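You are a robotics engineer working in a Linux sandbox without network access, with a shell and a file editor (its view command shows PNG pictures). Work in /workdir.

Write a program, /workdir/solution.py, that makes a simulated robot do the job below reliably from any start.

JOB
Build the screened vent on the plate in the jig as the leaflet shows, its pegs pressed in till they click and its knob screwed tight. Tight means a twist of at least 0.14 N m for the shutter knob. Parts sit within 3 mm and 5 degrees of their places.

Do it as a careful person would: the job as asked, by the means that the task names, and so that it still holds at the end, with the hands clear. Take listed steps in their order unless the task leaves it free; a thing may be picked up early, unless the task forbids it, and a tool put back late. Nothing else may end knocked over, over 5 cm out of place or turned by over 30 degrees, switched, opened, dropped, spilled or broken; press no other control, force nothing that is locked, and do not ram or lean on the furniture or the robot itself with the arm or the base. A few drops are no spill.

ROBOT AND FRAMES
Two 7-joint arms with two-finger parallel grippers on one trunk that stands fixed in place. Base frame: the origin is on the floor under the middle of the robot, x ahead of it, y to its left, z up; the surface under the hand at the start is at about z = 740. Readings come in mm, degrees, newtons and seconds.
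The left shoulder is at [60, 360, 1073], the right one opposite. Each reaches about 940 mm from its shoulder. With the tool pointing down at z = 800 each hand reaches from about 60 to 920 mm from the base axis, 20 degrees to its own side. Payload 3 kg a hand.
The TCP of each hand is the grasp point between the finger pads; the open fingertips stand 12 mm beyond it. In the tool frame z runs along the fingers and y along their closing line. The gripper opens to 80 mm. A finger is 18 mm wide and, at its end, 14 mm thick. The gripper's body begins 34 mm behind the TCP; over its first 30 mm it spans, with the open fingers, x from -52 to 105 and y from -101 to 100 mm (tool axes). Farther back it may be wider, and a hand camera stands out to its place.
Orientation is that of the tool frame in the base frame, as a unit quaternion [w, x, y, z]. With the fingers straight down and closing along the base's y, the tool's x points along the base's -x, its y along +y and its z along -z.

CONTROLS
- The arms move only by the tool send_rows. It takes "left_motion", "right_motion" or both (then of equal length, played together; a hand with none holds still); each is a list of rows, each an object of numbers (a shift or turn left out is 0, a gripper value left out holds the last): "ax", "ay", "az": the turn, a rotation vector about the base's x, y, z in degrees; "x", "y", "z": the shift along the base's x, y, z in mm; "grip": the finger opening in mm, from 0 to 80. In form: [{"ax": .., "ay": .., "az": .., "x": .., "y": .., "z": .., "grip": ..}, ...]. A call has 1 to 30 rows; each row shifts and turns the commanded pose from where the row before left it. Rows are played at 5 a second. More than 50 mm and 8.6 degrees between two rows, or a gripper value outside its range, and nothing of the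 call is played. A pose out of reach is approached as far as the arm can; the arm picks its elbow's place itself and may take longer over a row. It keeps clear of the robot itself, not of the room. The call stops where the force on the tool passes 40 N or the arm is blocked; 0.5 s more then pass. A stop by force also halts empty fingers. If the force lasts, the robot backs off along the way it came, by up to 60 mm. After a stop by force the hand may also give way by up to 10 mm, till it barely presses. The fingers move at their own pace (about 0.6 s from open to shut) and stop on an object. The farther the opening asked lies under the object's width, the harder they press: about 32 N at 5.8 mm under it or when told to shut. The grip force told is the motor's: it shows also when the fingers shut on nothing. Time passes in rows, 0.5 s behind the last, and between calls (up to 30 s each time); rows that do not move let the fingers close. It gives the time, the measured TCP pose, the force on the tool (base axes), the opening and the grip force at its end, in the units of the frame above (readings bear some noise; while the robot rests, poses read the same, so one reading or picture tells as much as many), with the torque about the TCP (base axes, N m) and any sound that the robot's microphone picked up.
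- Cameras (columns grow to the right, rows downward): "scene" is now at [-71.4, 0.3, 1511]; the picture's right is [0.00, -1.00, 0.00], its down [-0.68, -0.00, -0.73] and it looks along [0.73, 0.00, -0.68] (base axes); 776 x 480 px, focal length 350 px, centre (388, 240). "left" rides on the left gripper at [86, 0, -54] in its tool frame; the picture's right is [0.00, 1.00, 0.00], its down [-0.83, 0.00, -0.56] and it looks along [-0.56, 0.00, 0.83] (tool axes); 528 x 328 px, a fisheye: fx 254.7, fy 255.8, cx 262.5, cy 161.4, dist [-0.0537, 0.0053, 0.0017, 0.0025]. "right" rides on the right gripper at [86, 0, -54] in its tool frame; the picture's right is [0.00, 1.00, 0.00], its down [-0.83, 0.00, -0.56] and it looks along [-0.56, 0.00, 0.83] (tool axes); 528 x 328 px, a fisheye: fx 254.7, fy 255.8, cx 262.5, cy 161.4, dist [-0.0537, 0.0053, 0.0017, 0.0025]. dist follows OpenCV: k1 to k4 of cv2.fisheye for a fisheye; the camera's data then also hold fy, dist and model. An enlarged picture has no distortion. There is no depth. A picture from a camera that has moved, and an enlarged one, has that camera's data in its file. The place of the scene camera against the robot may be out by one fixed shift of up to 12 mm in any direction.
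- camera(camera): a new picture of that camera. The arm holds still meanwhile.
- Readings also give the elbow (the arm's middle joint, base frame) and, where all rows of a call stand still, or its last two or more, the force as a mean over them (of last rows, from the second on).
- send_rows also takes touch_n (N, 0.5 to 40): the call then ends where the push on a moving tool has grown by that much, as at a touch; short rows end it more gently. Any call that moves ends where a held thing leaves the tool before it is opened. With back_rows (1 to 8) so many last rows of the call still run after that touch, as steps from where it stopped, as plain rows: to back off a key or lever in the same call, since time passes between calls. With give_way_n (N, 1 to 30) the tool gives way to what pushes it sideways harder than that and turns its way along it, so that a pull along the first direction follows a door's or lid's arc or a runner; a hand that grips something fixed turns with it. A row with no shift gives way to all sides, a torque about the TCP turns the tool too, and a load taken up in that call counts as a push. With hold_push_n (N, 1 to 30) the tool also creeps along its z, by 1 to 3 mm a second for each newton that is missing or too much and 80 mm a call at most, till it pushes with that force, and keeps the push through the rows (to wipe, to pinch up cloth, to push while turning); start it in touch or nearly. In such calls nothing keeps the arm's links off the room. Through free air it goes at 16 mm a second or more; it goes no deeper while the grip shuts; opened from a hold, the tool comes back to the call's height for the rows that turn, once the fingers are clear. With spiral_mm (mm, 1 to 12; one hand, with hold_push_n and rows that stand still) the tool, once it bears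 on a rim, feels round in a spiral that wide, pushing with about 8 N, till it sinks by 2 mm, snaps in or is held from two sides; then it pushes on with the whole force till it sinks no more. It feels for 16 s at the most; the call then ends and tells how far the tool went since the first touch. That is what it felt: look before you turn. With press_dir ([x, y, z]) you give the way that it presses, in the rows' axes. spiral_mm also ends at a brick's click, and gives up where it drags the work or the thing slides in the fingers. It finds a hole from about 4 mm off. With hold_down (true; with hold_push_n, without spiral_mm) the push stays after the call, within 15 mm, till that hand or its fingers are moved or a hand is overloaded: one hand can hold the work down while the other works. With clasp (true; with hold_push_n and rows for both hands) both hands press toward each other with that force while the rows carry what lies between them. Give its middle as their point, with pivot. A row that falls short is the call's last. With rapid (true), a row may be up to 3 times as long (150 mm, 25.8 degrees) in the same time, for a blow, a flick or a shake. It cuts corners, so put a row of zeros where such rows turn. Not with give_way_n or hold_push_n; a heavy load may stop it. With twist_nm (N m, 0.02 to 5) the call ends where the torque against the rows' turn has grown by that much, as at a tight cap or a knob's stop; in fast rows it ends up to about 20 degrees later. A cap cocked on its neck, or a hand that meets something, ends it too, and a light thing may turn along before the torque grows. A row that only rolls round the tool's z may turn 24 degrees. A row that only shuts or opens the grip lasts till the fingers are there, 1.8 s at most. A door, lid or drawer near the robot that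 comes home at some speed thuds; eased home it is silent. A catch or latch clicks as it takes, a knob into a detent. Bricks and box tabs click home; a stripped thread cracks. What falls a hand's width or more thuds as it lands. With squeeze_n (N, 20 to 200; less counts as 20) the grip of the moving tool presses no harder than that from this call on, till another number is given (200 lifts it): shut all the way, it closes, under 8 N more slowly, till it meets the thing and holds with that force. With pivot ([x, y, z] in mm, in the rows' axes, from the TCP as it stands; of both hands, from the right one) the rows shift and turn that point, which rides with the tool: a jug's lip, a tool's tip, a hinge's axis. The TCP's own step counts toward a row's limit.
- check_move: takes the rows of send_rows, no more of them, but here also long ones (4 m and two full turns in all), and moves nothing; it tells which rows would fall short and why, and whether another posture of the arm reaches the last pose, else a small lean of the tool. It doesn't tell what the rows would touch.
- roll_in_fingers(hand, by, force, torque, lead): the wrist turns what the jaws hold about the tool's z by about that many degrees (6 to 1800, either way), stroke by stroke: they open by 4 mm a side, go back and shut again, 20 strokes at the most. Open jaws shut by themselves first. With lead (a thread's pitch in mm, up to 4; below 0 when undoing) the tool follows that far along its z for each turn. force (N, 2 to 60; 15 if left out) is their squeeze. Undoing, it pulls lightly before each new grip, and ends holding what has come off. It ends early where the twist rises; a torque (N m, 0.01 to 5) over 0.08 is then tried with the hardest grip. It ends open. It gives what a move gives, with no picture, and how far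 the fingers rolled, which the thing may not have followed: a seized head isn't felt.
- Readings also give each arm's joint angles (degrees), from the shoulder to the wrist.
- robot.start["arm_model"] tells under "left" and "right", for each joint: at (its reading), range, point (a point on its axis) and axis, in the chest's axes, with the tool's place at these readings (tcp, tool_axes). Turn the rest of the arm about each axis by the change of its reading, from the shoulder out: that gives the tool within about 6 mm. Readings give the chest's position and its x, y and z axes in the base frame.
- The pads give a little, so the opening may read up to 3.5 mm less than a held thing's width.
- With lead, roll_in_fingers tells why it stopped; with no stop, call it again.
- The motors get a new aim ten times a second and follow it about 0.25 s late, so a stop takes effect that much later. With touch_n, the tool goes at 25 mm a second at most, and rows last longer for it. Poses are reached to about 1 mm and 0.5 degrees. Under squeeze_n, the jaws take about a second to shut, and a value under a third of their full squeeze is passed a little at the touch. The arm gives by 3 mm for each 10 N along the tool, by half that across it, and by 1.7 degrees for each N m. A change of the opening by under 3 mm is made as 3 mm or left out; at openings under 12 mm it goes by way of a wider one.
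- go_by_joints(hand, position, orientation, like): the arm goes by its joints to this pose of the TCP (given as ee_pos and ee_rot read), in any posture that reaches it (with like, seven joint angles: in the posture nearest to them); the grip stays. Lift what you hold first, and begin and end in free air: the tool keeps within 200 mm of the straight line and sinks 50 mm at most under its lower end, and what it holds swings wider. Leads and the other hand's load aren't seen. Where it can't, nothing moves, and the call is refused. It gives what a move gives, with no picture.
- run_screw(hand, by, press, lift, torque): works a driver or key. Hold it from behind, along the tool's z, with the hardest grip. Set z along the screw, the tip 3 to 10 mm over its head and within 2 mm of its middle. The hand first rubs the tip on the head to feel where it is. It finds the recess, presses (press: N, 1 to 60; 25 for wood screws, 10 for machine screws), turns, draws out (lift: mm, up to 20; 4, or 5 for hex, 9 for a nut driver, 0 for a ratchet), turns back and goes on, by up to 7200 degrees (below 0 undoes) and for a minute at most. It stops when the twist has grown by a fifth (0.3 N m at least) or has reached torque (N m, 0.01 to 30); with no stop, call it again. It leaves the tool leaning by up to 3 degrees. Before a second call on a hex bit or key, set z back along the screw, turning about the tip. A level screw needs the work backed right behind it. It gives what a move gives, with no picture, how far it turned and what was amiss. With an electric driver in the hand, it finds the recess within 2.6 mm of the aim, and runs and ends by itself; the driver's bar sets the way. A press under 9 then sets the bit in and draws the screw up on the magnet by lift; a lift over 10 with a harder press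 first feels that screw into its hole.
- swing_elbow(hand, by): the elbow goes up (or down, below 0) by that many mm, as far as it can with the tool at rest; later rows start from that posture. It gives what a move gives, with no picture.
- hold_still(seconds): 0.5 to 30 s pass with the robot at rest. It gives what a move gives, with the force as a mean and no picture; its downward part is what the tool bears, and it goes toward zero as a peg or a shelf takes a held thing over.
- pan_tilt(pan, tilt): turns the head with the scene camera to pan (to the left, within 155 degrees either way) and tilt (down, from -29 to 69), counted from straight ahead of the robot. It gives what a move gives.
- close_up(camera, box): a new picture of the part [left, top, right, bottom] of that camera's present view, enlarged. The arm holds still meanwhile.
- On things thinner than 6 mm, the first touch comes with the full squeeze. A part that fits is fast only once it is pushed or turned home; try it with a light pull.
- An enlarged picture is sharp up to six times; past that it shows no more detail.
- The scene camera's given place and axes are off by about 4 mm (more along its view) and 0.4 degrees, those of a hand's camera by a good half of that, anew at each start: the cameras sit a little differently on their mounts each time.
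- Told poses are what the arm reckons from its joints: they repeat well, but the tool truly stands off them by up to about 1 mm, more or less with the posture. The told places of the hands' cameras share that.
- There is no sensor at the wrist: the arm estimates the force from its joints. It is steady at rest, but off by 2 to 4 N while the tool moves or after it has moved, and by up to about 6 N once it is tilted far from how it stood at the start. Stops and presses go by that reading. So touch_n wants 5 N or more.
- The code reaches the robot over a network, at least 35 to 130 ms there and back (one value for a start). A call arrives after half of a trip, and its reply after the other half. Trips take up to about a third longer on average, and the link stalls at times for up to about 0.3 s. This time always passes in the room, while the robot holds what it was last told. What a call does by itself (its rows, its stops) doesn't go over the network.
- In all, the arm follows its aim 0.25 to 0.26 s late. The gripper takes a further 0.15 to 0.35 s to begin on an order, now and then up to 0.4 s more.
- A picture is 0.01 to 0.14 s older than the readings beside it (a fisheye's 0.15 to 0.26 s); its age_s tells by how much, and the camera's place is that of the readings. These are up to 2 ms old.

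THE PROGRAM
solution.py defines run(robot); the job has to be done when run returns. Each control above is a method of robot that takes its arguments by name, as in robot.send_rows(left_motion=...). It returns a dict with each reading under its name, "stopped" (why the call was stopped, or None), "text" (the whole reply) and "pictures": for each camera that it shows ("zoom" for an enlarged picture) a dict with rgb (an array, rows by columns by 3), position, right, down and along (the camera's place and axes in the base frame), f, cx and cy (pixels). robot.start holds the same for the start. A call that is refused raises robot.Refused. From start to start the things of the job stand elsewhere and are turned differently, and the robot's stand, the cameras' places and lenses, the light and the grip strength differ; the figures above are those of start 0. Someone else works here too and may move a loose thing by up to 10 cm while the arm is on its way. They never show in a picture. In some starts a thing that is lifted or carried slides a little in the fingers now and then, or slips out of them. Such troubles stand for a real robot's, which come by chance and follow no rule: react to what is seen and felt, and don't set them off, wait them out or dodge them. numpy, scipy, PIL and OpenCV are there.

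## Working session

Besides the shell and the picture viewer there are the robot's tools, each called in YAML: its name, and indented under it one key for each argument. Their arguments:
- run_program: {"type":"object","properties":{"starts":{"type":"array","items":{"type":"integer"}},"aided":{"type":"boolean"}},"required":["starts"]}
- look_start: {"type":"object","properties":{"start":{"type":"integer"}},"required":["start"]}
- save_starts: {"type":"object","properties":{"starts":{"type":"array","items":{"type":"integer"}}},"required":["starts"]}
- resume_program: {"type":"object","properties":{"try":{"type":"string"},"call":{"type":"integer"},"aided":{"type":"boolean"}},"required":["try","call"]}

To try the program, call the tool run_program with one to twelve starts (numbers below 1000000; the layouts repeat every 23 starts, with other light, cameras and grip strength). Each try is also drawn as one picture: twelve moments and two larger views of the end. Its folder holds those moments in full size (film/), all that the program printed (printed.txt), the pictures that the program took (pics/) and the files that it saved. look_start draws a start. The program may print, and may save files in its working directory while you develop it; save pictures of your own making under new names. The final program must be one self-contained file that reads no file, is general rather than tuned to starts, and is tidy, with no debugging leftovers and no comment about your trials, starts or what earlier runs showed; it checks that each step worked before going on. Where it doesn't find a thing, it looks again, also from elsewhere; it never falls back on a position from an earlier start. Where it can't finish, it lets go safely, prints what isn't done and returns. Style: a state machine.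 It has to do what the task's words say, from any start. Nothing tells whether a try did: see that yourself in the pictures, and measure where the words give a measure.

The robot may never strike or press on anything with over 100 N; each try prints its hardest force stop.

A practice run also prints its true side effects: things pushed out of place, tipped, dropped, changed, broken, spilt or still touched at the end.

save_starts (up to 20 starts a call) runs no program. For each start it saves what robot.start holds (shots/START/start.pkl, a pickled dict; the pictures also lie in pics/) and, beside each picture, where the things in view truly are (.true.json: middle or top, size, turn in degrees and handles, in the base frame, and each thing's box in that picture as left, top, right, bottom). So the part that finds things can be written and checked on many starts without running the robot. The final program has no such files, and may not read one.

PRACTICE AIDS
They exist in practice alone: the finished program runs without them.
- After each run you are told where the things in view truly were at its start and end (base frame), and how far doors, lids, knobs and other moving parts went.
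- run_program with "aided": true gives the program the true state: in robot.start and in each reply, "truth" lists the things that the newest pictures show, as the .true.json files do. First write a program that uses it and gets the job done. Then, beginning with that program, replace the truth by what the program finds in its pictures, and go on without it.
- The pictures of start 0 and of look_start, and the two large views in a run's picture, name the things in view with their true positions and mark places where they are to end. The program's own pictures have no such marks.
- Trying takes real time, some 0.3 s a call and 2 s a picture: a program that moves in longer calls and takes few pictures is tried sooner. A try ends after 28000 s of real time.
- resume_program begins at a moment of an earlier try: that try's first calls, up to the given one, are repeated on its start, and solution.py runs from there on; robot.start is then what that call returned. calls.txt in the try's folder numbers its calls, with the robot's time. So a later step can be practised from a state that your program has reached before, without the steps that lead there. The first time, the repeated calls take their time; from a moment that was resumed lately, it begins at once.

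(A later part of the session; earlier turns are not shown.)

```bash
cd /workdir && cat src/e_bench.py src/f_grasps.py
```

```text
# ---------------------------------------------------------------- what stands on the bench

TABLE_HEIGHT = 740.0
TABLE = Boxes.spanning((250, 1400, -900, 900, 640, TABLE_HEIGHT))
HEADROOM = Boxes.spanning((250, 1400, -900, 900, 640, TABLE_HEIGHT + 28))
FIRST_VIEW, SECOND_VIEW = {"slant": 28}, {"slant": 11, "aside": 0.25}
WORK_MIDDLE, WORK_HALF = np.array([700, 0, TABLE_HEIGHT]), np.array([310, 580])


class Habit(NamedTuple):
    """How a shape lies: its stances as (height, tilt), the yaws that look different, the least score of a true fit,
    and the heights of what it is looked for on, besides the table."""
    stances: tuple
    yaws: range
    least_score: float
    perches: tuple = ()


HABITS = {
    JIG: Habit(((PLATE_HIGH, 0),), range(-90, 90, 3), 0.5),
    RACK: Habit(((0, 0),), range(0, 180, 3), 0.35),
    STAND: Habit(((0, 0),), range(0, 180, 3), 0.3),
    LEAFLET: Habit(((0, 0),), range(-30, 31, 3), 0.2),
    SCREEN: Habit(((0, 0), (14, 0)), range(0, 180, 3), 0.55, (28,)),
    SHUTTER: Habit(((0, 0), (10, 0)), range(0, 180, 3), 0.42, (28,)),
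    GUIDE: Habit(((0, 0),), range(0, 180, 3), 0.33, (14, 35)),
    KNOB: Habit(((0, 0), (11, 80)), range(0, 360, 15), 0.5, (14, 28, 42)),
    PEG: Habit(((8, 82),), range(0, 360, 10), 0.36, (14, 28, 42)),
}


def lying(shape, place, yaw, stance=0):
    """The pose of a shape that lies on the table."""
    height, tilt = HABITS[shape].stances[stance]
    return pose((*place[:2], TABLE_HEIGHT + height), turn(Z * yaw) @ turn(Y * tilt))


def laid_flat(shape, t):
    """The most similar pose in which the shape lies on the table."""
    poses = [lying(shape, t[:3, 3], heading(t[:3, 1]) - 90, stance) for stance in range(len(HABITS[shape].stances))]
    return min(poses, key=lambda flat: apart(flat, t)[1])


def square(middle, half):
    return middle + np.array([(a * half, b * half, 0) for a in SIDES for b in SIDES])


def spot(shape, view, middle, half, cell, blockers, count, perched=True):
    """The likeliest poses of a shape that lies within an area, on the table or on top of the blockers."""
    habit, found = HABITS[shape], []
    tops = blockers.corners()[..., 2].max(1, initial=0) - TABLE_HEIGHT
    for floor in (0, *habit.perches * perched):
        perches = blockers[np.abs(tops - floor) <= 7]
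        if floor and not (perches.distance(middle) < 1.5 * max(half) + 30).any():
            continue
        for stance, (_, tilt) in enumerate(habit.stances[:1] if floor else habit.stances):
            yaws = habit.yaws if tilt or not shape.turned else (0,)
            poses = [raised(lying(shape, (0, 0), yaw, stance), floor) for yaw in yaws]
            level = apply(poses[0], shape.boxes.middle[0])[2] if shape is not LEAFLET else TABLE_HEIGHT + 50
            found += [(score, t) for score, t in
                      detect(shape, view, poses, middle, half, level, cell, blockers[tops > floor + 7], count)
                      if not floor or (perches.distance(t[:3, 3]) < 20).any()]
    return sorted(found, key=lambda entry: -entry[0])[:count]


def settle(shape, start, views, blockers):
    """Fits a shape that lies level or leans on something, whichever way round."""
    level = pose(start[:3, 3], laid_flat(shape, start)[:3, :3])
    levels = [level, turned(level, Z * 180, level[:3, 3])] if shape is GUIDE else [level]
    flat = best_of(fit(shape, t, views, blockers, (5, 5, 3, 0, 0, 5)) for t in levels)
    if shape in (JIG, RACK, STAND):
        return flat
    pitches, rolls = ((-20, 0, 10), (0,)) if shape is PEG else ((-7, 0, 7), (-6, 0, 6))
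    starts = [turned(flat.pose, flat.pose[:3, :3] @ (roll, pitch, 0), flat.pose[:3, 3])
              for pitch in pitches for roll in rolls]
    leaning_fit = best_of(fit(shape, t, views, blockers) for t in [start, *starts])
    return flat if flat.score > leaning_fit.score - 0.04 else leaning_fit


def sightings(shape, starts, view, blockers):
    """The fits from the starts that can be believed, best first. A peg is also no darker than what is around it."""
    def pale(t):
        points = apply(t, np.outer([-31, -27, -23, -19, -15, -2, -1, 0, 1, 2], Z))
        shades = sample(view.shade.mean(2), view.project(points)[None])[0, view.shows(points, blockers)]
        return len(shades) > 3 and np.percentile(shades, 25) > 0.8 * np.percentile(view.shade.mean(2), 60)

    fits = [settle(shape, t, [view], blockers) for t in starts]
    return sorted((found for found in fits if found.score > HABITS[shape].least_score
                   and (shape is not PEG or pale(found.pose))), key=lambda found: -found.score)


class Thing:
    """A shape at a pose. Until it has been seen from close by, the pose is rough."""

    def __init__(self, shape, t):
        self.shape, self.pose, self.rough, self.built_in, self.misses = shape, t, True, False, 0

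    @property
    def boxes(self):
        return self.shape.boxes.at(self.pose)

    @property
    def corners(self):
        return self.boxes.corners().reshape(-1, 3)

    @property
    def middle(self):
        return self.corners.mean(0)

    def put(self, t):
        """Takes the pose; a turned part's frame is spun so that its y axis is level."""
        level = np.cross(Z, t[:3, 2])
        if self.shape.turned and np.linalg.norm(level) > 0.2:
            t = pose(t[:3, 3], np.column_stack([np.cross(unit(level), t[:3, 2]), unit(level), t[:3, 2]]))
        self.pose = t


class Bench:
    """The things on the bench, and the looking that finds them."""

    def __init__(self, link):
        self.link, self.things = link, []
        self.hands = [Hand(link, "left"), Hand(link, "right")]
        self.scene_camera = camera_pose(link.lenses["scene"])
        self.scene_shift = np.zeros(3)

    def all(self, shape):
        return [thing for thing in self.things if thing.shape is shape]

    def standing(self, without):
        return [thing for thing in self.things if thing not in (*without, *(hand.part for hand in self.hands))]

    def boxes(self, *without):
        return sum((thing.boxes for thing in self.standing(without)), NOTHING)

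    def blockers(self, *without):
        """The boxes that are known to block the sight."""
        return sum((thing.shape.screens.at(thing.pose) if len(thing.shape.screens) else thing.boxes
                    for thing in self.standing(without) if not thing.rough), NOTHING)

    def has_room(self, thing, t, slack):
        """Whether a thing could be at a pose without sinking into the table or into what is known to stand there."""
        return thing.shape.boxes.clearance(t, self.blockers(thing) + TABLE)[0] > -slack

    def park(self, hand, unwind=False):
        if apart(hand.aim, hand.home)[0] > 20:
            try:
                hand.travel(hand.home, self.boxes() + HEADROOM)
            except OutOfReach:
                hand.move(raised(hand.aim, max(hand.home[2, 3] - hand.aim[2, 3], 0)))
                unwind = True
        if unwind or hand.wound_up:
            hand.unwind()

    def travel(self, hand, target):
        """Brings a hand to a pose over the bench, with the other one out of the way."""
        self.park(next(other for other in self.hands if other is not hand))
        if hand.wound_up:
            self.park(hand)
        try:
            hand.travel(target, self.boxes() + HEADROOM)
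        except OutOfReach:
            self.park(hand, unwind=True)
            hand.travel(target, self.boxes() + HEADROOM)

    def nearest_hand(self, point):
        return min(self.hands, key=lambda hand: np.linalg.norm(point - hand.shoulder))

    def look_down(self, point, half, slant=22, aside=0.0):
        """A view from above of a square about the point, which lies at that slant and aside from the tool's z."""
        hand = self.nearest_hand(point)
        toward, obstacles = hand.outward(point), self.boxes() + HEADROOM
        first_lean = np.clip((np.linalg.norm((point - hand.shoulder)[:2]) - 500) / 10, 0, 30)
        for extra, less, more in itertools.product((0, 35, 70), (0, 10, 20), (0, -8, 8, -16)):
            rotation = leaning(toward + 180 + 20 * hand.sign, first_lean + more, toward)
            back = -rotation @ turn(-Y * (slant - less)) @ Z + aside * hand.sign * direction(toward + 90)
            eye = point + (max(190.0, 2.1 * half) + extra) * back
            target = pose(eye - rotation @ CAMERA_MOUNT[:3, 3], rotation)
            if np.isfinite(hand.strain(target)[0]) and hand_boxes(80).clearance(target, obstacles)[0] > 13:
                break
        if hand.gap < 70:
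            hand.grip(80)
        self.travel(hand, target)
        return hand.look(square(point, half))

    def measure(self, thing):
        """Looks at a thing from two sides, where it was last seen; tells whether it is there."""
        shape, blockers = thing.shape, self.blockers(thing)
        first = self.look_down(thing.middle, shape.radius + 15, **FIRST_VIEW)
        scope = (70, 70) if shape is STAND else (25, 25) if shape.turned else (35, 35)
        starts = [t for _, t in spot(shape, first, thing.pose[:3, 3], scope, 1 if shape.turned else 2, blockers, 4)]
        seen = [found for found in sightings(shape, [thing.pose, *starts], first, blockers)
                if self.has_room(thing, found.pose, 14)]
        if not seen:
            return False
        views = [first, self.look_down(Thing(shape, seen[0].pose).middle, shape.radius + 15, **SECOND_VIEW)]
        found = settle(shape, seen[0].pose, views, blockers)
        log('   seen', fmt(seen[0]), 'both', fmt(found), truth(shape.name, found.pose[:3, 3]))
        if found.score < 0.8 * HABITS[shape].least_score or not self.has_room(thing, found.pose, 6):
            return False
        thing.put(found.pose)
        thing.rough = False
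        level = laid_flat(shape, thing.pose)
        if thing.pose[2, 3] - level[2, 3] < 2.8 and apart(level, thing.pose)[1] < 0.5:
            thing.put(fit(shape, level, views, blockers, (3, 3, 0, 0, 0, 2)).pose)
        return True

    def adopt(self, shape, t):
        """Checks a guess from close by, and keeps the thing if it is there."""
        thing = Thing(shape, t)
        if any(np.linalg.norm(other.middle - thing.middle) < 14 for other in self.all(shape)):
            return False
        if self.measure(thing) and all(np.linalg.norm(other.middle - thing.middle) > 8 for other in self.all(shape)):
            self.things.append(thing)
            return True
        return False

    def scene_view(self, middle, half):
        for hand in self.hands:
            self.park(hand)
        corners = middle + np.array([(a * half[0], b * half[1], 0) for a in SIDES for b in SIDES])
        picture = self.link.zoom("scene", shifted(self.scene_camera, self.scene_shift), corners)
        return View(picture, shifted(camera_pose(picture), self.scene_shift))

    def guesses(self, shape, views, count):
        """Likely places of a shape in the scene camera's views, given with the areas that they cover; best first."""
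        small, blockers, found, kept = shape.turned, self.boxes(), [], []
        tilt = 4 if shape in (SHUTTER, PEG) else 0
        for view, middle, half in views:
            for score, t in spot(shape, view, middle, half, 1.5 if small else 3, blockers, 5 if small else 70, False):
                better = fit(shape, t, [view], blockers, (6, 6, 0, tilt, tilt, 5), 2.5 if small else 6)
                found.append((score * better.score, better.pose))
        for _, t in sorted(found, key=lambda entry: -entry[0]):
            if (all(apart(t, other)[0] > 0.6 * shape.radius for other in kept)
                    and (shape in (SCREEN, SHUTTER, STAND) or shape.boxes.clearance(t, blockers)[0] > -9)):
                kept.append(t)
        return kept[:count]

    def overview(self):
        return [(self.scene_view(WORK_MIDDLE, WORK_HALF), WORK_MIDDLE, WORK_HALF)]

    def tiles(self):
        half = WORK_HALF / (2, 4)
        middles = [WORK_MIDDLE + (a * half[0], b * half[1], 0) for a in SIDES for b in (-3, -1, 1, 3)]
        return [(self.scene_view(middle, half + 20), middle, half + 5) for middle in middles]

    def sweep(self, shape, wanted, around):
        """Searches the bench with the hands' cameras, outward from a point."""
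        places = [np.array([x, y, TABLE_HEIGHT + 10]) for x in (430, 590, 750, 910) for y in range(-510, 511, 170)]
        for place in sorted(places, key=lambda place: np.linalg.norm(place - around)):
            if len(self.all(shape)) >= wanted:
                return
            view, blockers = self.look_down(place, 75 + shape.radius), self.blockers()
            starts = [t for _, t in spot(shape, view, place, (90, 90), 1.2 if shape.turned else 2.5, blockers, 5)]
            for found in sightings(shape, starts, view, blockers):
                if len(self.all(shape)) < wanted:
                    self.adopt(shape, found.pose)

    def search(self, shape, wanted, around):
        """Looks for things of a shape until the wanted number is known: first with the head, then with the hands."""
        if len(self.all(shape)) < wanted:
            views = self.tiles() if shape.turned else self.overview()
            for t in self.guesses(shape, views, wanted - len(self.all(shape)) + 3):
                if len(self.all(shape)) < wanted:
                    self.adopt(shape, t)
        self.sweep(shape, wanted, around)
        return len(self.all(shape)) >= wanted

    def locate(self, thing):
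        """Measures a thing anew, and searches for it if it is no longer where it was."""
        if self.measure(thing):
            return
        self.things.remove(thing)
        try:
            if not self.search(thing.shape, len(self.all(thing.shape)) + 1, thing.middle):
                thing.rough = True
                raise Trouble(f"a {thing.shape.name} was not found")
            thing.pose, thing.rough = self.things.pop().pose, False
        finally:
            self.things.append(thing)

    def survey(self):
        """Finds the fixtures and the parts."""
        self.things, self.scene_shift = [], np.zeros(3)
        views = self.overview()
        for shape in (JIG, RACK, SCREEN, SHUTTER):
            self.things += [Thing(shape, t) for t in self.guesses(shape, views, 1)]
        jig, rough_place = self.things[0], self.things[0].pose[:3, 3]
        for shape, middle, half in ((STAND, self.all(SCREEN)[0].middle, (110, 110)),
                                    (LEAFLET, rough_place + 160 * X, (110, 220))):
            self.things += [Thing(shape, t) for t in self.guesses(shape, [(views[0][0], middle, half)], 1)]
        if not self.measure(jig):
            raise Trouble("the jig was not found")
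        self.scene_shift = (jig.pose[:3, 3] - rough_place) * [1, 1, 0]
        for thing in self.things[1:]:
            thing.pose = shifted(thing.pose, self.scene_shift)
        for thing in self.things[1:]:
            if thing.shape is not LEAFLET and not self.measure(thing) and thing.shape not in (RACK, STAND):
                self.things.remove(thing)
        for shape, count in ((SCREEN, 1), (SHUTTER, 1), (GUIDE, 2), (KNOB, 1), (PEG, 4)):
            self.search(shape, count, jig.middle - 80 * X)

# ---------------------------------------------------------------- grasps

TIP_CENTRE, TIP_RADIUS = np.array([0, 0, 7.0]), 4.5
BODY = PALM + WRIST + CAMERA_BODY


class Grasps(NamedTuple):
    """Tool poses in a part's frame, the part's width there, the opening to come with, and what each costs."""
    tools: np.ndarray
    widths: np.ndarray
    openings: np.ndarray
    costs: np.ndarray

    @classmethod
    def of(cls, entries):
        return cls(*(np.array(column) for column in zip(*entries)))

    def best(self, costs, count):
        """The cheapest few at the given costs."""
        order = np.argsort(costs)[:count]
        order = order[np.isfinite(costs[order])]
        return Grasps(self.tools[order], self.widths[order], self.openings[order], costs[order])


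class Plan(NamedTuple):
    """Which hand takes a part how, and the pose that it is to bring it to."""
    cost: float = np.inf
    hand: Hand = None
    grasp: np.ndarray = None
    width: float = 0.0
    opening: float = 0.0
    goal: np.ndarray = None


def cheapest(plans):
    return min(plans, key=lambda plan: plan.cost, default=Plan())


def fingertips_at(point, rotation):
    """The tool pose that has the lowest line of the pads at the point."""
    drop = TIP_RADIUS + 4.25 * abs(rotation[2, 0])
    return pose(np.add(point, Z * drop) - rotation @ TIP_CENTRE, rotation)


def bar_grasps(shape, depths, rolls=(0,)):
    """Grasps across a long part's width, leaning about the closing line.

    The first depth is the best, and so are grasps from which the hand's camera looks down on an end of the part.
    """
    length, width, high = 2 * shape.boxes.half[0]
    entries = []
    for share, lean, flip, depth, roll in itertools.product(
            np.clip(np.linspace(-0.45, 0.45, 11), -0.42, 0.42), range(-40, 41, 10), (0, 180), depths, rolls):
        tool = fingertips_at((share * length, 0, high - depth), turn(X * roll) @ turn(Y * lean) @ turn(Z * flip) @ DOWN)
        marks = apply(inverse(tool @ CAMERA_MOUNT), [(side * (length / 2 - 25), 0, high) for side in SIDES])
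        blind = not any(abs(down) < 0.68 * ahead for _, down, ahead in marks) or (tool @ CAMERA_MOUNT)[2, 3] < 55
        cost = (share / 0.25) ** 2 + (lean / 28) ** 2 + (roll / 6) ** 2 + 2 * (1 - depth / depths[0]) + 1.5 * blind
        entries += [(tool, width, width + slack, cost + (slack < 8)) for slack in (5, 9)]
    return Grasps.of(entries)


def round_grasps(height, width, leans):
    """Grasps of something round that stands upright, with the fingertips at the given height."""
    return Grasps.of((fingertips_at(Z * height, turn(Z * yaw) @ turn(Y * lean) @ DOWN), width, width + slack,
                      (lean / 28) ** 2 + (slack < 8))
                     for yaw in range(0, 360, 15) for lean in leans for slack in (6, 12))


def peg_grasps_to_insert():
    """Grasps of the head that slant toward the tip, with the camera behind the head."""
    back = inverse(lying(PEG, (0, 0), 0))
    return Grasps.of((back @ fingertips_at((-1, 0, TABLE_HEIGHT + 1.5), turn(Y * lean) @ turn(Z * 180) @ DOWN),
                      16, 16 + slack, ((lean - 28) / 8) ** 2 + (slack < 8))
                     for lean in (22, 28, 32) for slack in (6, 10))


def peg_grasps_to_carry(peg):
    """Grasps of a lying peg by its head, by its shank or, more or less askew, by its two ends."""
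    holds = [(Z * z, depth, skew, width, width + abs(skew) / 4, (skew / 14) ** 2 + 1.5 * (depth < 6))
             for z, width, depth in ((0, 16, 6), (0, 16, 3.5), (-13, 8, 4.3), (-20, 8, 3.3)) for skew in (-20, 0, 20)]
    holds += [((0, aside + np.clip(skew / 10, -2, 2), -15), 4.3, skew + 90, PEG_LONG - (skew / 17) ** 2,
               PEG_LONG - (skew / 17) ** 2, 2 + (skew / 18) ** 2 + abs(aside) / 3)
              for skew in range(-40, 41, 5) for aside in (-4, -2, 0, 2, 4) if abs(aside) <= 5 - abs(skew) / 8]
    entries, back, along = [], inverse(peg), heading(peg[:3, 2])
    for (middle, depth, yaw, width, span, cost), lean, flip, slack in itertools.product(
            holds, (-45, -30, -15, 0, 15, 30, 45), (0, 180), (6, 10)):
        rotation = turn(Z * (along + yaw)) @ turn(Y * lean) @ turn(Z * flip) @ DOWN
        point = np.maximum(apply(peg, middle) - Z * depth, (-np.inf, -np.inf, TABLE_HEIGHT + 1))
        entries.append((back @ fingertips_at(point, rotation), width, span + slack, cost + (lean / 28) ** 2 + (slack < 8)))
    return Grasps.of(entries)


def rate(hand, grasps, t, obstacles, own):
    """The cost of each grasp of a part at pose t, by reach and clearance; infinite where it cannot be made."""
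    tools = t @ grasps.tools
    costs = hand.strain(tools) if len(tools) else np.zeros(0)
    for opening in np.unique(grasps.openings):
        some = np.isfinite(costs) & (grasps.openings == opening)
        if some.any():
            fingers = finger_boxes(opening)
            below = fingers.clearance(tools[some], obstacles, 1)
            aside = fingers.clearance(raised(tools[some], 4), obstacles, 4)
            body = BODY.clearance(tools[some], obstacles + own.at(t), 14)
            costs[some] += np.where((below > 0.1) & (aside > 0.8) & (body > 2.5),
                                    0.7 * (4 - aside) + ((14 - body) / 8) ** 2, np.inf)
    return costs


def pointing_poses(sides=(0,)):
    """Poses that have the lowest point of the shut fingers (side 0), or of one open finger, at the origin."""
    entries = []
    for yaw, lean, side in itertools.product(range(0, 360, 15), (-30, -20, -12, 0, 12, 20, 28, 34, 40), sides):
        rotation = turn(Z * yaw) @ turn(Y * lean) @ DOWN
        tip = rotation[:, 0] * [4.25, 4.25, 0] * np.sign(lean) + 47 * side * rotation[:, 1]
        entries.append((fingertips_at(tip, rotation), 14 if side else 28, 80 * abs(side), (lean / 20) ** 2 + abs(side)))
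    return Grasps.of(entries)
```

```bash
cd /workdir && cat src/d_arms.py src/c_vision.py
```

```text
# ---------------------------------------------------------------- arms


class Trouble(Exception):
    """A step that did not work."""


class OutOfReach(Trouble):
    """A move that the arm could not finish from its posture."""


@contextlib.contextmanager
def reported(step):
    """Prints the trouble that ends a step, instead of passing it on."""
    try:
        yield
    except Trouble as trouble:
        print(f"{step}: {trouble}")
        log('TROUBLE', trouble)


EASY_JOINTS = [0, 0, 0, 130, 0, 50, 0]
SHOULDER = np.array([60, 360, 1073.0])
UPPER_ARM, FOREARM, FOREARM_KINK, WRIST_BACK, WRIST_ASIDE = 326.6, 392.8, 12.1, 207.0, 88.0
LONGEST_STRETCH = 714.0
DOWN = np.diag([-1.0, 1.0, -1.0])
PICTURE_SIZES = {"scene": (776, 480), "left": (528, 328), "right": (528, 328)}


def leaning(yaw, lean=0.0, toward=0.0):
    """A tool that points down, turned by the yaw, with its tip then leaned toward a heading."""
    return turn(np.cross(direction(toward), Z) * lean) @ turn(Z * yaw) @ DOWN


def camera_pose(picture):
    axes = np.column_stack([picture["right"], picture["down"], picture["along"]])
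    return pose(picture["position"], Rotation.from_matrix(axes).as_matrix())


class Link:
    """The robot, with its newest readings."""

    def __init__(self, robot):
        self.robot, self.readings, self.lenses = robot, robot.start, robot.start["pictures"]
        self.heard = set()

    def call(self, control, **arguments):
        try:
            self.readings = getattr(self.robot, control)(**arguments)
        except self.robot.Refused as refusal:
            raise Trouble(f"{control} was refused: {refusal}") from refusal
        self.heard |= {sound for sound in ("click", "snap", "crack") if sound in str(self.readings.get("heard"))}
        return self.readings

    def zoom(self, name, camera, points):
        """An enlarged picture that takes in the points, from the camera at the given pose."""
        lens, size = self.lenses[name], np.array(PICTURE_SIZES[name])
        local = apply(inverse(camera), points)
        if "dist" in lens:
            angle = np.arctan2(np.hypot(local[:, :1], local[:, 1:2]), local[:, 2:])
            uv = unit(local[:, :2]) * angle * (1 + lens["dist"][0] * angle ** 2 + lens["dist"][1] * angle ** 4)
        else:
            uv = local[:, :2] / np.maximum(local[:, 2:], 1)
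        uv = uv * lens["f"] + [lens["cx"], lens["cy"]]
        box = np.concatenate([np.clip(uv.min(0), 0, size - 40), np.clip(uv.max(0), 40, size)])
        try:
            return self.robot.close_up(camera=name, box=[int(edge) for edge in box])["pictures"]["zoom"]
        except self.robot.Refused as refusal:
            raise Trouble(f"no picture: {refusal}") from refusal


class Hand:
    """One arm with its gripper and camera."""

    def __init__(self, link, side):
        self.link, self.side, self.sign = link, side, 1 if side == "left" else -1
        self.shoulder = SHOULDER * [1, self.sign, 1]
        self.home = pose((380, 540 * self.sign, 980), DOWN)
        self.aim, self.camera_error = self.tool, np.eye(4)
        self.part, self.grasp = None, None

    def reading(self, name):
        return np.array(self.link.readings[f"{self.side}_{name}"], float)

    @property
    def tool(self):
        return pose(self.reading("ee_pos"), Rotation.from_quat(np.roll(self.reading("ee_rot"), -1)).as_matrix())

    @property
    def gap(self):
        return float(self.reading("finger_gap"))

    @property
    def load(self):
        """The boxes of what the hand holds, in the tool frame."""
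        return self.part.shape.boxes.at(inverse(self.grasp)) if self.part else NOTHING

    def outward(self, point):
        return heading(point - self.shoulder)

    def posture(self, tools):
        """With the elbow up: shoulder-to-wrist distance, the wrist's bend, its sideways part, and its roll."""
        tools = np.reshape(tools, (-1, 4, 4))
        along = tools[:, :3, 2]
        flange = tools[:, :3, 3] - WRIST_BACK * along - self.shoulder
        out = unit(flange * [1, 1, 0])
        ahead = unit(out - (along - Z) * dot(out, along) / np.maximum(1 - along[:, 2:], 1e-3))
        across, offset = np.cross(along, ahead), ahead
        for _ in range(3):
            wrist = flange - WRIST_ASIDE * offset
            stretch = np.linalg.norm(wrist, axis=1, keepdims=True)
            line_of_arm = wrist / stretch
            cosine = (FOREARM ** 2 + stretch ** 2 - UPPER_ARM ** 2) / (2 * FOREARM * stretch)
            dip = np.arccos(np.clip(cosine, -1, 1)) + np.radians(FOREARM_KINK)
            forearm = line_of_arm * np.cos(dip) - unit(Z - line_of_arm * line_of_arm[:, 2:]) * np.sin(dip)
            bend, aside = dot(forearm, ahead), dot(forearm, across)
            offset = unit(ahead * (np.maximum(bend, 0) + 0.15) + across * aside)
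        roll = self.sign * heading(np.einsum("kji,kj->ki", tools[:, :3, :3], -offset))
        return stretch[:, 0], bend[:, 0], aside[:, 0], wrap(roll + 45) - 45

    def strain(self, tools):
        """How awkward each pose is for the arm: 0 is easy, infinite is out of reach."""
        stretch, bend, aside, roll = self.posture(tools)
        possible = ((stretch < LONGEST_STRETCH) & (stretch > 250) & (np.abs(roll + 45) < 152)
                    & ((bend > 0.05) | (self.sign * aside > 0.08)))
        cost = (np.maximum(stretch - 700, 0) / 10) ** 2 + (np.maximum(np.abs(roll + 45) - 130, 0) / 20) ** 2
        return np.where(possible, cost + 4 * np.maximum(-bend, 0), np.inf)

    def play(self, rows, **options):
        """Sends rows; gives the reason if they were stopped."""
        for first in range(0, len(rows), 30):
            reply = self.link.call("send_rows", **{f"{self.side}_motion": rows[first:first + 30]}, **options)
            if reply["stopped"]:
                self.aim = self.tool
                return reply["stopped"]
        return None

    def follow(self, path, pace=30.0, turn_pace=7.5, rest=0, **options):
        """Moves through closely spaced poses, easing in and out; the paces are per row."""
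        path = np.array([self.aim, *path])
        shifts, turns = (np.linalg.norm(step, axis=1) for step in steps(path))
        clock = np.append(0, np.cumsum(np.maximum(shifts / pace, turns / turn_pace) + 1e-9))
        count = int(np.ceil(clock[-1])) + 2
        speeds = np.minimum(np.minimum(np.arange(count), np.arange(count)[::-1]) * 0.4 + 0.3, 1)
        places = np.interp(np.cumsum(speeds) / speeds.sum() * clock[-1], clock, np.arange(len(path)))
        firsts = np.minimum(places.astype(int), len(path) - 2)
        poses = [between(path[i], path[i + 1], place - i)[0] for i, place in zip(firsts, places)]
        rows = [dict(zip(("x", "y", "z", "ax", "ay", "az"), map(float, step)))
                for step in np.hstack(steps([self.aim, *poses]))]
        self.aim = path[-1]
        return self.play(rows + [{}] * rest, **options)

    def move(self, target, pace=30.0, **options):
        return self.follow([target], pace, **options)

    def shift(self, start, target, pace, **options):
        """Moves the tool, which was found to stand at the start, by what it lacks of the target."""
        return self.move(target @ inverse(start) @ self.aim, pace, rest=1, **options)

    def correct(self, target, pace, **options):
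        return self.shift(self.tool, target, pace, **options)

    def rub(self, first, second, sink):
        """Swings the tool round an ellipse with the given half axes, about its aim, while the aim sinks."""
        shares = np.linspace(0, 1, 73)[1:, None]
        swing = np.sin(6 * np.pi * shares) * first + np.cos(6 * np.pi * shares) * second
        shifts = swing * np.minimum(1, 5 * np.minimum(shares, 1 - shares)) - Z * sink * np.minimum(1, 0.5 + shares)
        stopped = self.follow([shifted(self.aim, shift) for shift in shifts], 1.6)
        if stopped:
            raise Trouble(stopped)

    def check_hold(self):
        if self.gap < 3:
            raise Trouble(f"the {self.part.shape.name} has left the fingers")

    def route(self, target, obstacles):
        """The lowest and straightest way to the target that keeps within reach and clear of the obstacles."""
        boxes, shares, ways = hand_boxes(self.gap) + self.load, np.linspace(0, 1, 31), []
        for rise, pull, spin in itertools.product((0, 20, 45, 80, 130), (0, 60, 150, 260), (0, -1, 1)):
            across = between(raised(self.aim, rise), raised(target, rise), shares, spin)
            inward = unit((self.shoulder - across[:, :3, 3]) * [1, 1, 0])
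            across[:, :3, 3] += inward * pull * np.sin(np.pi * shares)[:, None]
            if np.abs(np.diff(self.posture(across)[3])).max() > 150:
                continue
            faults = (np.isinf(self.strain(across[1:-1])).sum()
                      + 3 * (12 - boxes.clearance(across, obstacles, 12).min()))
            ways.append((faults, [*across, target]))
            if not faults:
                break
        faults, way = min(ways, key=lambda entry: entry[0], default=(np.inf, None))
        if faults > 30:
            raise Trouble("there is no free way")
        return way

    @property
    def wound_up(self):
        """Whether the upper arm has gone round into a posture that leaves its joints little room."""
        return np.abs(self.reading("joint angles")[[0, 2]]).max() > 105

    def unwind(self):
        """Goes home by the joints, into an easy posture."""
        self.link.call("go_by_joints", hand=self.side, position=self.home[:3, 3].tolist(), like=EASY_JOINTS,
                       orientation=np.roll(Rotation.from_matrix(self.home[:3, :3]).as_quat(), 1).tolist())
        self.aim = self.tool

    def travel(self, target, obstacles):
        if abs(np.prod(np.sin(np.radians(self.reading("joint angles")[1:3])))) > 0.3:
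            self.link.call("swing_elbow", hand=self.side, by=200)
        self.aim = self.tool
        stopped = self.follow(self.route(target, obstacles), 22 if self.part else 45, rest=1)
        distance, angle = apart(self.tool, target)
        log('joints', self.side, self.reading("joint angles").round().tolist(), np.round(self.posture(self.tool), 2).ravel().tolist())
        if stopped or distance > 10 or angle > 4:
            self.aim = self.tool
            raise (Trouble(stopped) if stopped else OutOfReach(f"the {self.side} hand fell short by {distance:.0f} mm"))

    def grip(self, opening):
        rows = [{"grip": float(np.clip(opening, 0, 80))}]
        if self.play(rows):
            self.play(rows)

    def look(self, points):
        """An enlarged view of the points, as far as they lie within 38 degrees of their middle."""
        camera = self.tool @ CAMERA_MOUNT @ self.camera_error
        rays = unit(np.reshape(points, (-1, 3)) - camera[:3, 3])
        middle = unit(rays.mean(0))
        rays = [turn(least_turn(middle, ray) * min(1, 38 / (angle_between(middle, ray) + 1e-6))) @ middle
                for ray in rays]
        picture = self.link.zoom(self.side, camera, camera[:3, 3] + rays)
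        told = camera_pose(picture)
        tool = told @ inverse(CAMERA_MOUNT)
        return View(picture, told @ self.camera_error, (finger_boxes(self.gap).grown(0.7) + PALM).at(tool), tool)

    def calibrate(self):
        """Finds how the camera sits on its mount from where it sees the fingertips."""
        self.camera_error = np.eye(4)
        fingers, freedom = finger_shape(self.gap), (3, 3, 4, 0.25, 0.25, 0.25)
        corners = [Boxes.spanning((-11, 11, side * (self.gap / 2 - 4), side * (self.gap / 2 + 20), -10, 14)).corners()
                   for side in SIDES]
        pictures = [self.link.zoom(self.side, CAMERA_MOUNT, box[0]) for box in corners]
        views = [View(picture, np.eye(4)) for picture in pictures]
        best = best_of(fit(fingers, pose(guess), views, freedom=freedom, reach=1.5)
                       for guess in itertools.product((-3, 0, 3), (-3, 0, 3), (-5, 0, 5)))
        best = fit(fingers, best.pose, views, freedom=freedom, reach=0.8)
        if best.score > 0.45:
            self.camera_error = inverse(best.pose)
        return best.score > 0.45

# ---------------------------------------------------------------- vision


def sample(image, uv):
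    """The picture's values at the points uv; zero outside it."""
    uv = (uv - 0.5).astype(np.float32)
    return cv2.remap(image, uv[..., 0], uv[..., 1], cv2.INTER_LINEAR)


def edge_field(shade):
    """Per pixel: the strength of the sharp edge there, how sure it is, and its doubled normal angle."""
    def slopes(blur):
        smooth = cv2.GaussianBlur(shade, (0, 0), blur)
        return cv2.Sobel(smooth, -1, 1, 0, ksize=1, scale=0.5), cv2.Sobel(smooth, -1, 0, 1, ksize=1, scale=0.5)

    fx, fy, cx, cy = np.array([*slopes(1.1), *slopes(4.0)]) / (cv2.GaussianBlur(shade, (0, 0), 5.0) + 24)
    hx, hy = fx - cx, fy - cy
    xx, yy, xy = (fx * hx).mean(2), (fy * hy).mean(2), (fx * hy + fy * hx).mean(2)
    strength = np.sqrt(np.maximum(xx + yy, 0))
    noise = 3.0 * np.percentile(strength[strength > 0], 40) + 0.002 if strength.any() else 1.0
    size = np.hypot(xx - yy, xy) + 1e-12
    return np.dstack([strength, strength ** 2 / (strength ** 2 + noise ** 2), (xx - yy) / size, xy / size]
                     ).astype(np.float32)


class View:
    """An enlarged picture, its camera's pose, and the boxes of the robot that stand in it."""

    def __init__(self, picture, camera, blockers=NOTHING, tool=None):
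        self.shade = picture["rgb"].astype(np.float32)
        self.f, self.centre = picture["f"], np.array([picture["cx"], picture["cy"]])
        self.size = np.array(self.shade.shape[1::-1])
        self.camera, self.blockers, self.tool = camera, blockers, tool
        self.field = edge_field(self.shade)

    @property
    def eye(self):
        return self.camera[:3, 3]

    def project(self, points):
        local = (points - self.eye) @ self.camera[:3, :3]
        return self.centre + self.f * local[..., :2] / np.maximum(local[..., 2:], 1e-3)

    def shows(self, points, blockers=NOTHING):
        uv = self.project(points)
        return ((uv > 4) & (uv < self.size - 4)).all(1) & ~(self.blockers + blockers).hide(points, self.eye)

    def outline(self, shape, t, blockers):
        """The shape's edge points that show, with their directions."""
        points, ways = shape.outline(apply(inverse(t), self.eye))
        points, ways = apply(t, points), ways @ t[:3, :3].T
        shown = self.shows(points, blockers)
        return points[shown], ways[shown]

    def edges_near(self, points, ways, middle, reach, keep=4):
        """For each edge point, the nearest picture edges along its normal and how a small motion shifts it.

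        Gives their offsets (px), their weights, the offset's change with a shift and a turn about the middle,
        and the normals.
        """
        uv = self.project(points)
        along = unit(self.project(points + 0.2 * ways) - uv)
        normal = along[:, ::-1] * [-1, 1]
        local = (points - self.eye) @ self.camera[:3, :3]
        slope = np.column_stack([normal, -(normal * local[:, :2]).sum(1) / local[:, 2]]) * self.f / local[:, 2:]
        slope = slope @ self.camera[:3, :3].T
        change = np.hstack([slope, np.radians(np.cross(points - middle, slope))])
        steps = np.arange(-reach - 1, reach + 1.1)
        across = uv[:, None] + steps[:, None] * normal[:, None]
        field = np.mean([sample(self.field, across + side * along[:, None]) for side in (-1.5, 0, 1.5)], 0)
        match = (field[..., 2] * (normal[:, :1] ** 2 - normal[:, 1:] ** 2)
                 + field[..., 3] * 2 * normal[:, :1] * normal[:, 1:])
        before, here, after = field[:, :-2, 0], field[:, 1:-1, 0], field[:, 2:, 0]
        weight = ((here > before) & (here >= after)) * (field[..., 1] * np.maximum(match, 0) ** 3)[:, 1:-1]
        offset = steps[1:-1] + np.clip(0.5 * (before - after) / np.minimum(before - 2 * here + after, -1e-9), -1, 1)
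        best = np.argsort(-weight, 1)[:, :keep]
        return np.take_along_axis(offset, best, 1), np.take_along_axis(weight, best, 1), change, normal


class Fit(NamedTuple):
    """A fitted pose and how much of the edges was found: in the mean over their directions, and over their points."""
    pose: np.ndarray
    score: float = 0.0
    share: float = 0.0


def fit(shape, start, views, blockers=NOTHING, freedom=(5, 5, 5, 5, 5, 5), reach=3.0, axes=np.eye(3)):
    """Moves the shape from the start until its edges lie on those in the views.

    Freedom is how far it is expected to move along and about the axes, reach how far off an edge may lie.
    """
    t, moved = start, np.zeros(6)
    both = np.kron(np.eye(2), axes)
    prior = both / np.square(np.maximum(freedom, 1e-3)) @ both.T
    for share in (1.0, 0.45, 0.2, 0.0):
        found = []
        for view in views:
            points, ways = view.outline(shape, t, blockers)
            if len(points):
                scale = view.f / np.mean((points - view.eye) @ view.camera[:3, 2])
                span = max(share * reach * scale, 2.5)
                found.append((*view.edges_near(points, ways, t[:3, 3], int(min(span, 60)) + 2),
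                              np.full(len(points), span)))
        if not found:
            return Fit(start)
        offset, weight, change, normals, span = (np.concatenate(part) for part in zip(*found))
        step = np.zeros(6)
        for narrowing in np.geomspace(0.55, 0.3, 6):
            width = (span * narrowing)[:, None]
            near = weight * np.exp(-0.5 * ((offset - (change @ step)[:, None]) / width) ** 2)
            belief = near / (near.sum(1, keepdims=True) + 0.15) / (2 * width ** 2)
            stiffness = change.T @ (change * belief.sum(1)[:, None]) + prior
            step = np.linalg.solve(stiffness, change.T @ (belief * offset).sum(1) - prior @ moved)
        t, moved = shifted(turned(t, step[3:], t[:3, 3]), step[:3]), moved + step
    hit = (weight * np.exp(-0.5 * ((offset - (change @ step)[:, None]) / 1.2) ** 2)).max(1)
    spread = np.linalg.det(normals.T * hit @ normals) / np.linalg.det(normals.T @ normals + 3 * np.eye(2))
    return Fit(t, np.sqrt(max(spread, 0)), hit.sum() / (len(hit) + 3))


def detect(shape, view, poses, middle, half, height, cell, blockers=NOTHING, count=4):
    """Slides the shape, in each of the given poses, over a level area; gives the best places with their scores."""
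    fine = max(1, int(round(cell * view.f / np.linalg.norm(np.append(middle[:2], height) - view.eye))))
    cells = (2 * (np.array(half) + shape.radius) / cell).astype(int)
    corner = middle[:2] - cells * cell / 2

    def grid(split):
        gx, gy = np.meshgrid(*(corner[i] + (np.arange(cells[i] * split) + 0.5) * cell / split for i in (0, 1)))
        return np.dstack([gx, gy, np.full_like(gx, height)])

    uv = view.project(grid(fine))
    level = cv2.remap(view.shade, *(uv - 0.5).astype(np.float32).transpose(2, 0, 1), cv2.INTER_LINEAR,
                      borderMode=cv2.BORDER_REPLICATE)
    edges = edge_field(level)
    edges = cv2.resize(edges[..., 2:] * edges[..., 1:2], tuple(cells), interpolation=cv2.INTER_AREA)
    edges = cv2.GaussianBlur(edges, (0, 0), 0.7)
    mask = np.ones(view.shade.shape[:2], np.uint8)
    for corners in (view.blockers + blockers).grown(0.8).corners():
        outline = np.clip(view.project(corners), -8000, 8000).astype(np.int32)
        cv2.fillConvexPoly(mask, cv2.convexHull(outline), 0)
    edges *= sample(mask, view.project(grid(1)))[..., None]
    size = [fft.next_fast_len(n) for n in edges.shape[:2]]
    spectrum = fft.fft2(edges[..., 0] + 1j * edges[..., 1], size)

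    best, which = np.zeros(size), np.zeros(size, int)
    for index, t in enumerate(poses):
        t = shifted(t, np.append(middle[:2], 0))
        points, ways = shape.outline(apply(inverse(t), view.eye))
        ends = apply(t, np.stack([points, points + 0.2 * ways])) - view.eye
        ends = (view.eye + ends * (height - view.eye[2]) / ends[..., 2:])[..., :2]
        way = unit(ends[1] - ends[0])
        column, row = np.round((ends[0] - middle[:2]) / cell).astype(int).T
        stencil = np.zeros(size, np.complex64)
        np.add.at(stencil, (row % size[0], column % size[1]), -(way[:, 0] + 1j * way[:, 1]) ** 2 / len(way))
        score = fft.ifft2(spectrum * fft.fft2(stencil).conj()).real
        which[score > best] = index
        best = np.maximum(best, score)

    rows, columns = np.nonzero((best == ndimage.maximum_filter(best, int(10 / cell) | 1)) & (best > 0))
    places = corner + (np.column_stack([columns, rows]) + 0.5) * cell
    inside = np.nonzero((np.abs(places - middle[:2]) <= half).all(1))[0]
    inside = inside[np.argsort(-best[rows[inside], columns[inside]])[:count]]
    return [(best[rows[i], columns[i]], shifted(poses[which[rows[i], columns[i]]], np.append(places[i], 0)))
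            for i in inside]



def best_of(fits):
    return max(fits, key=lambda found: found.score)
```

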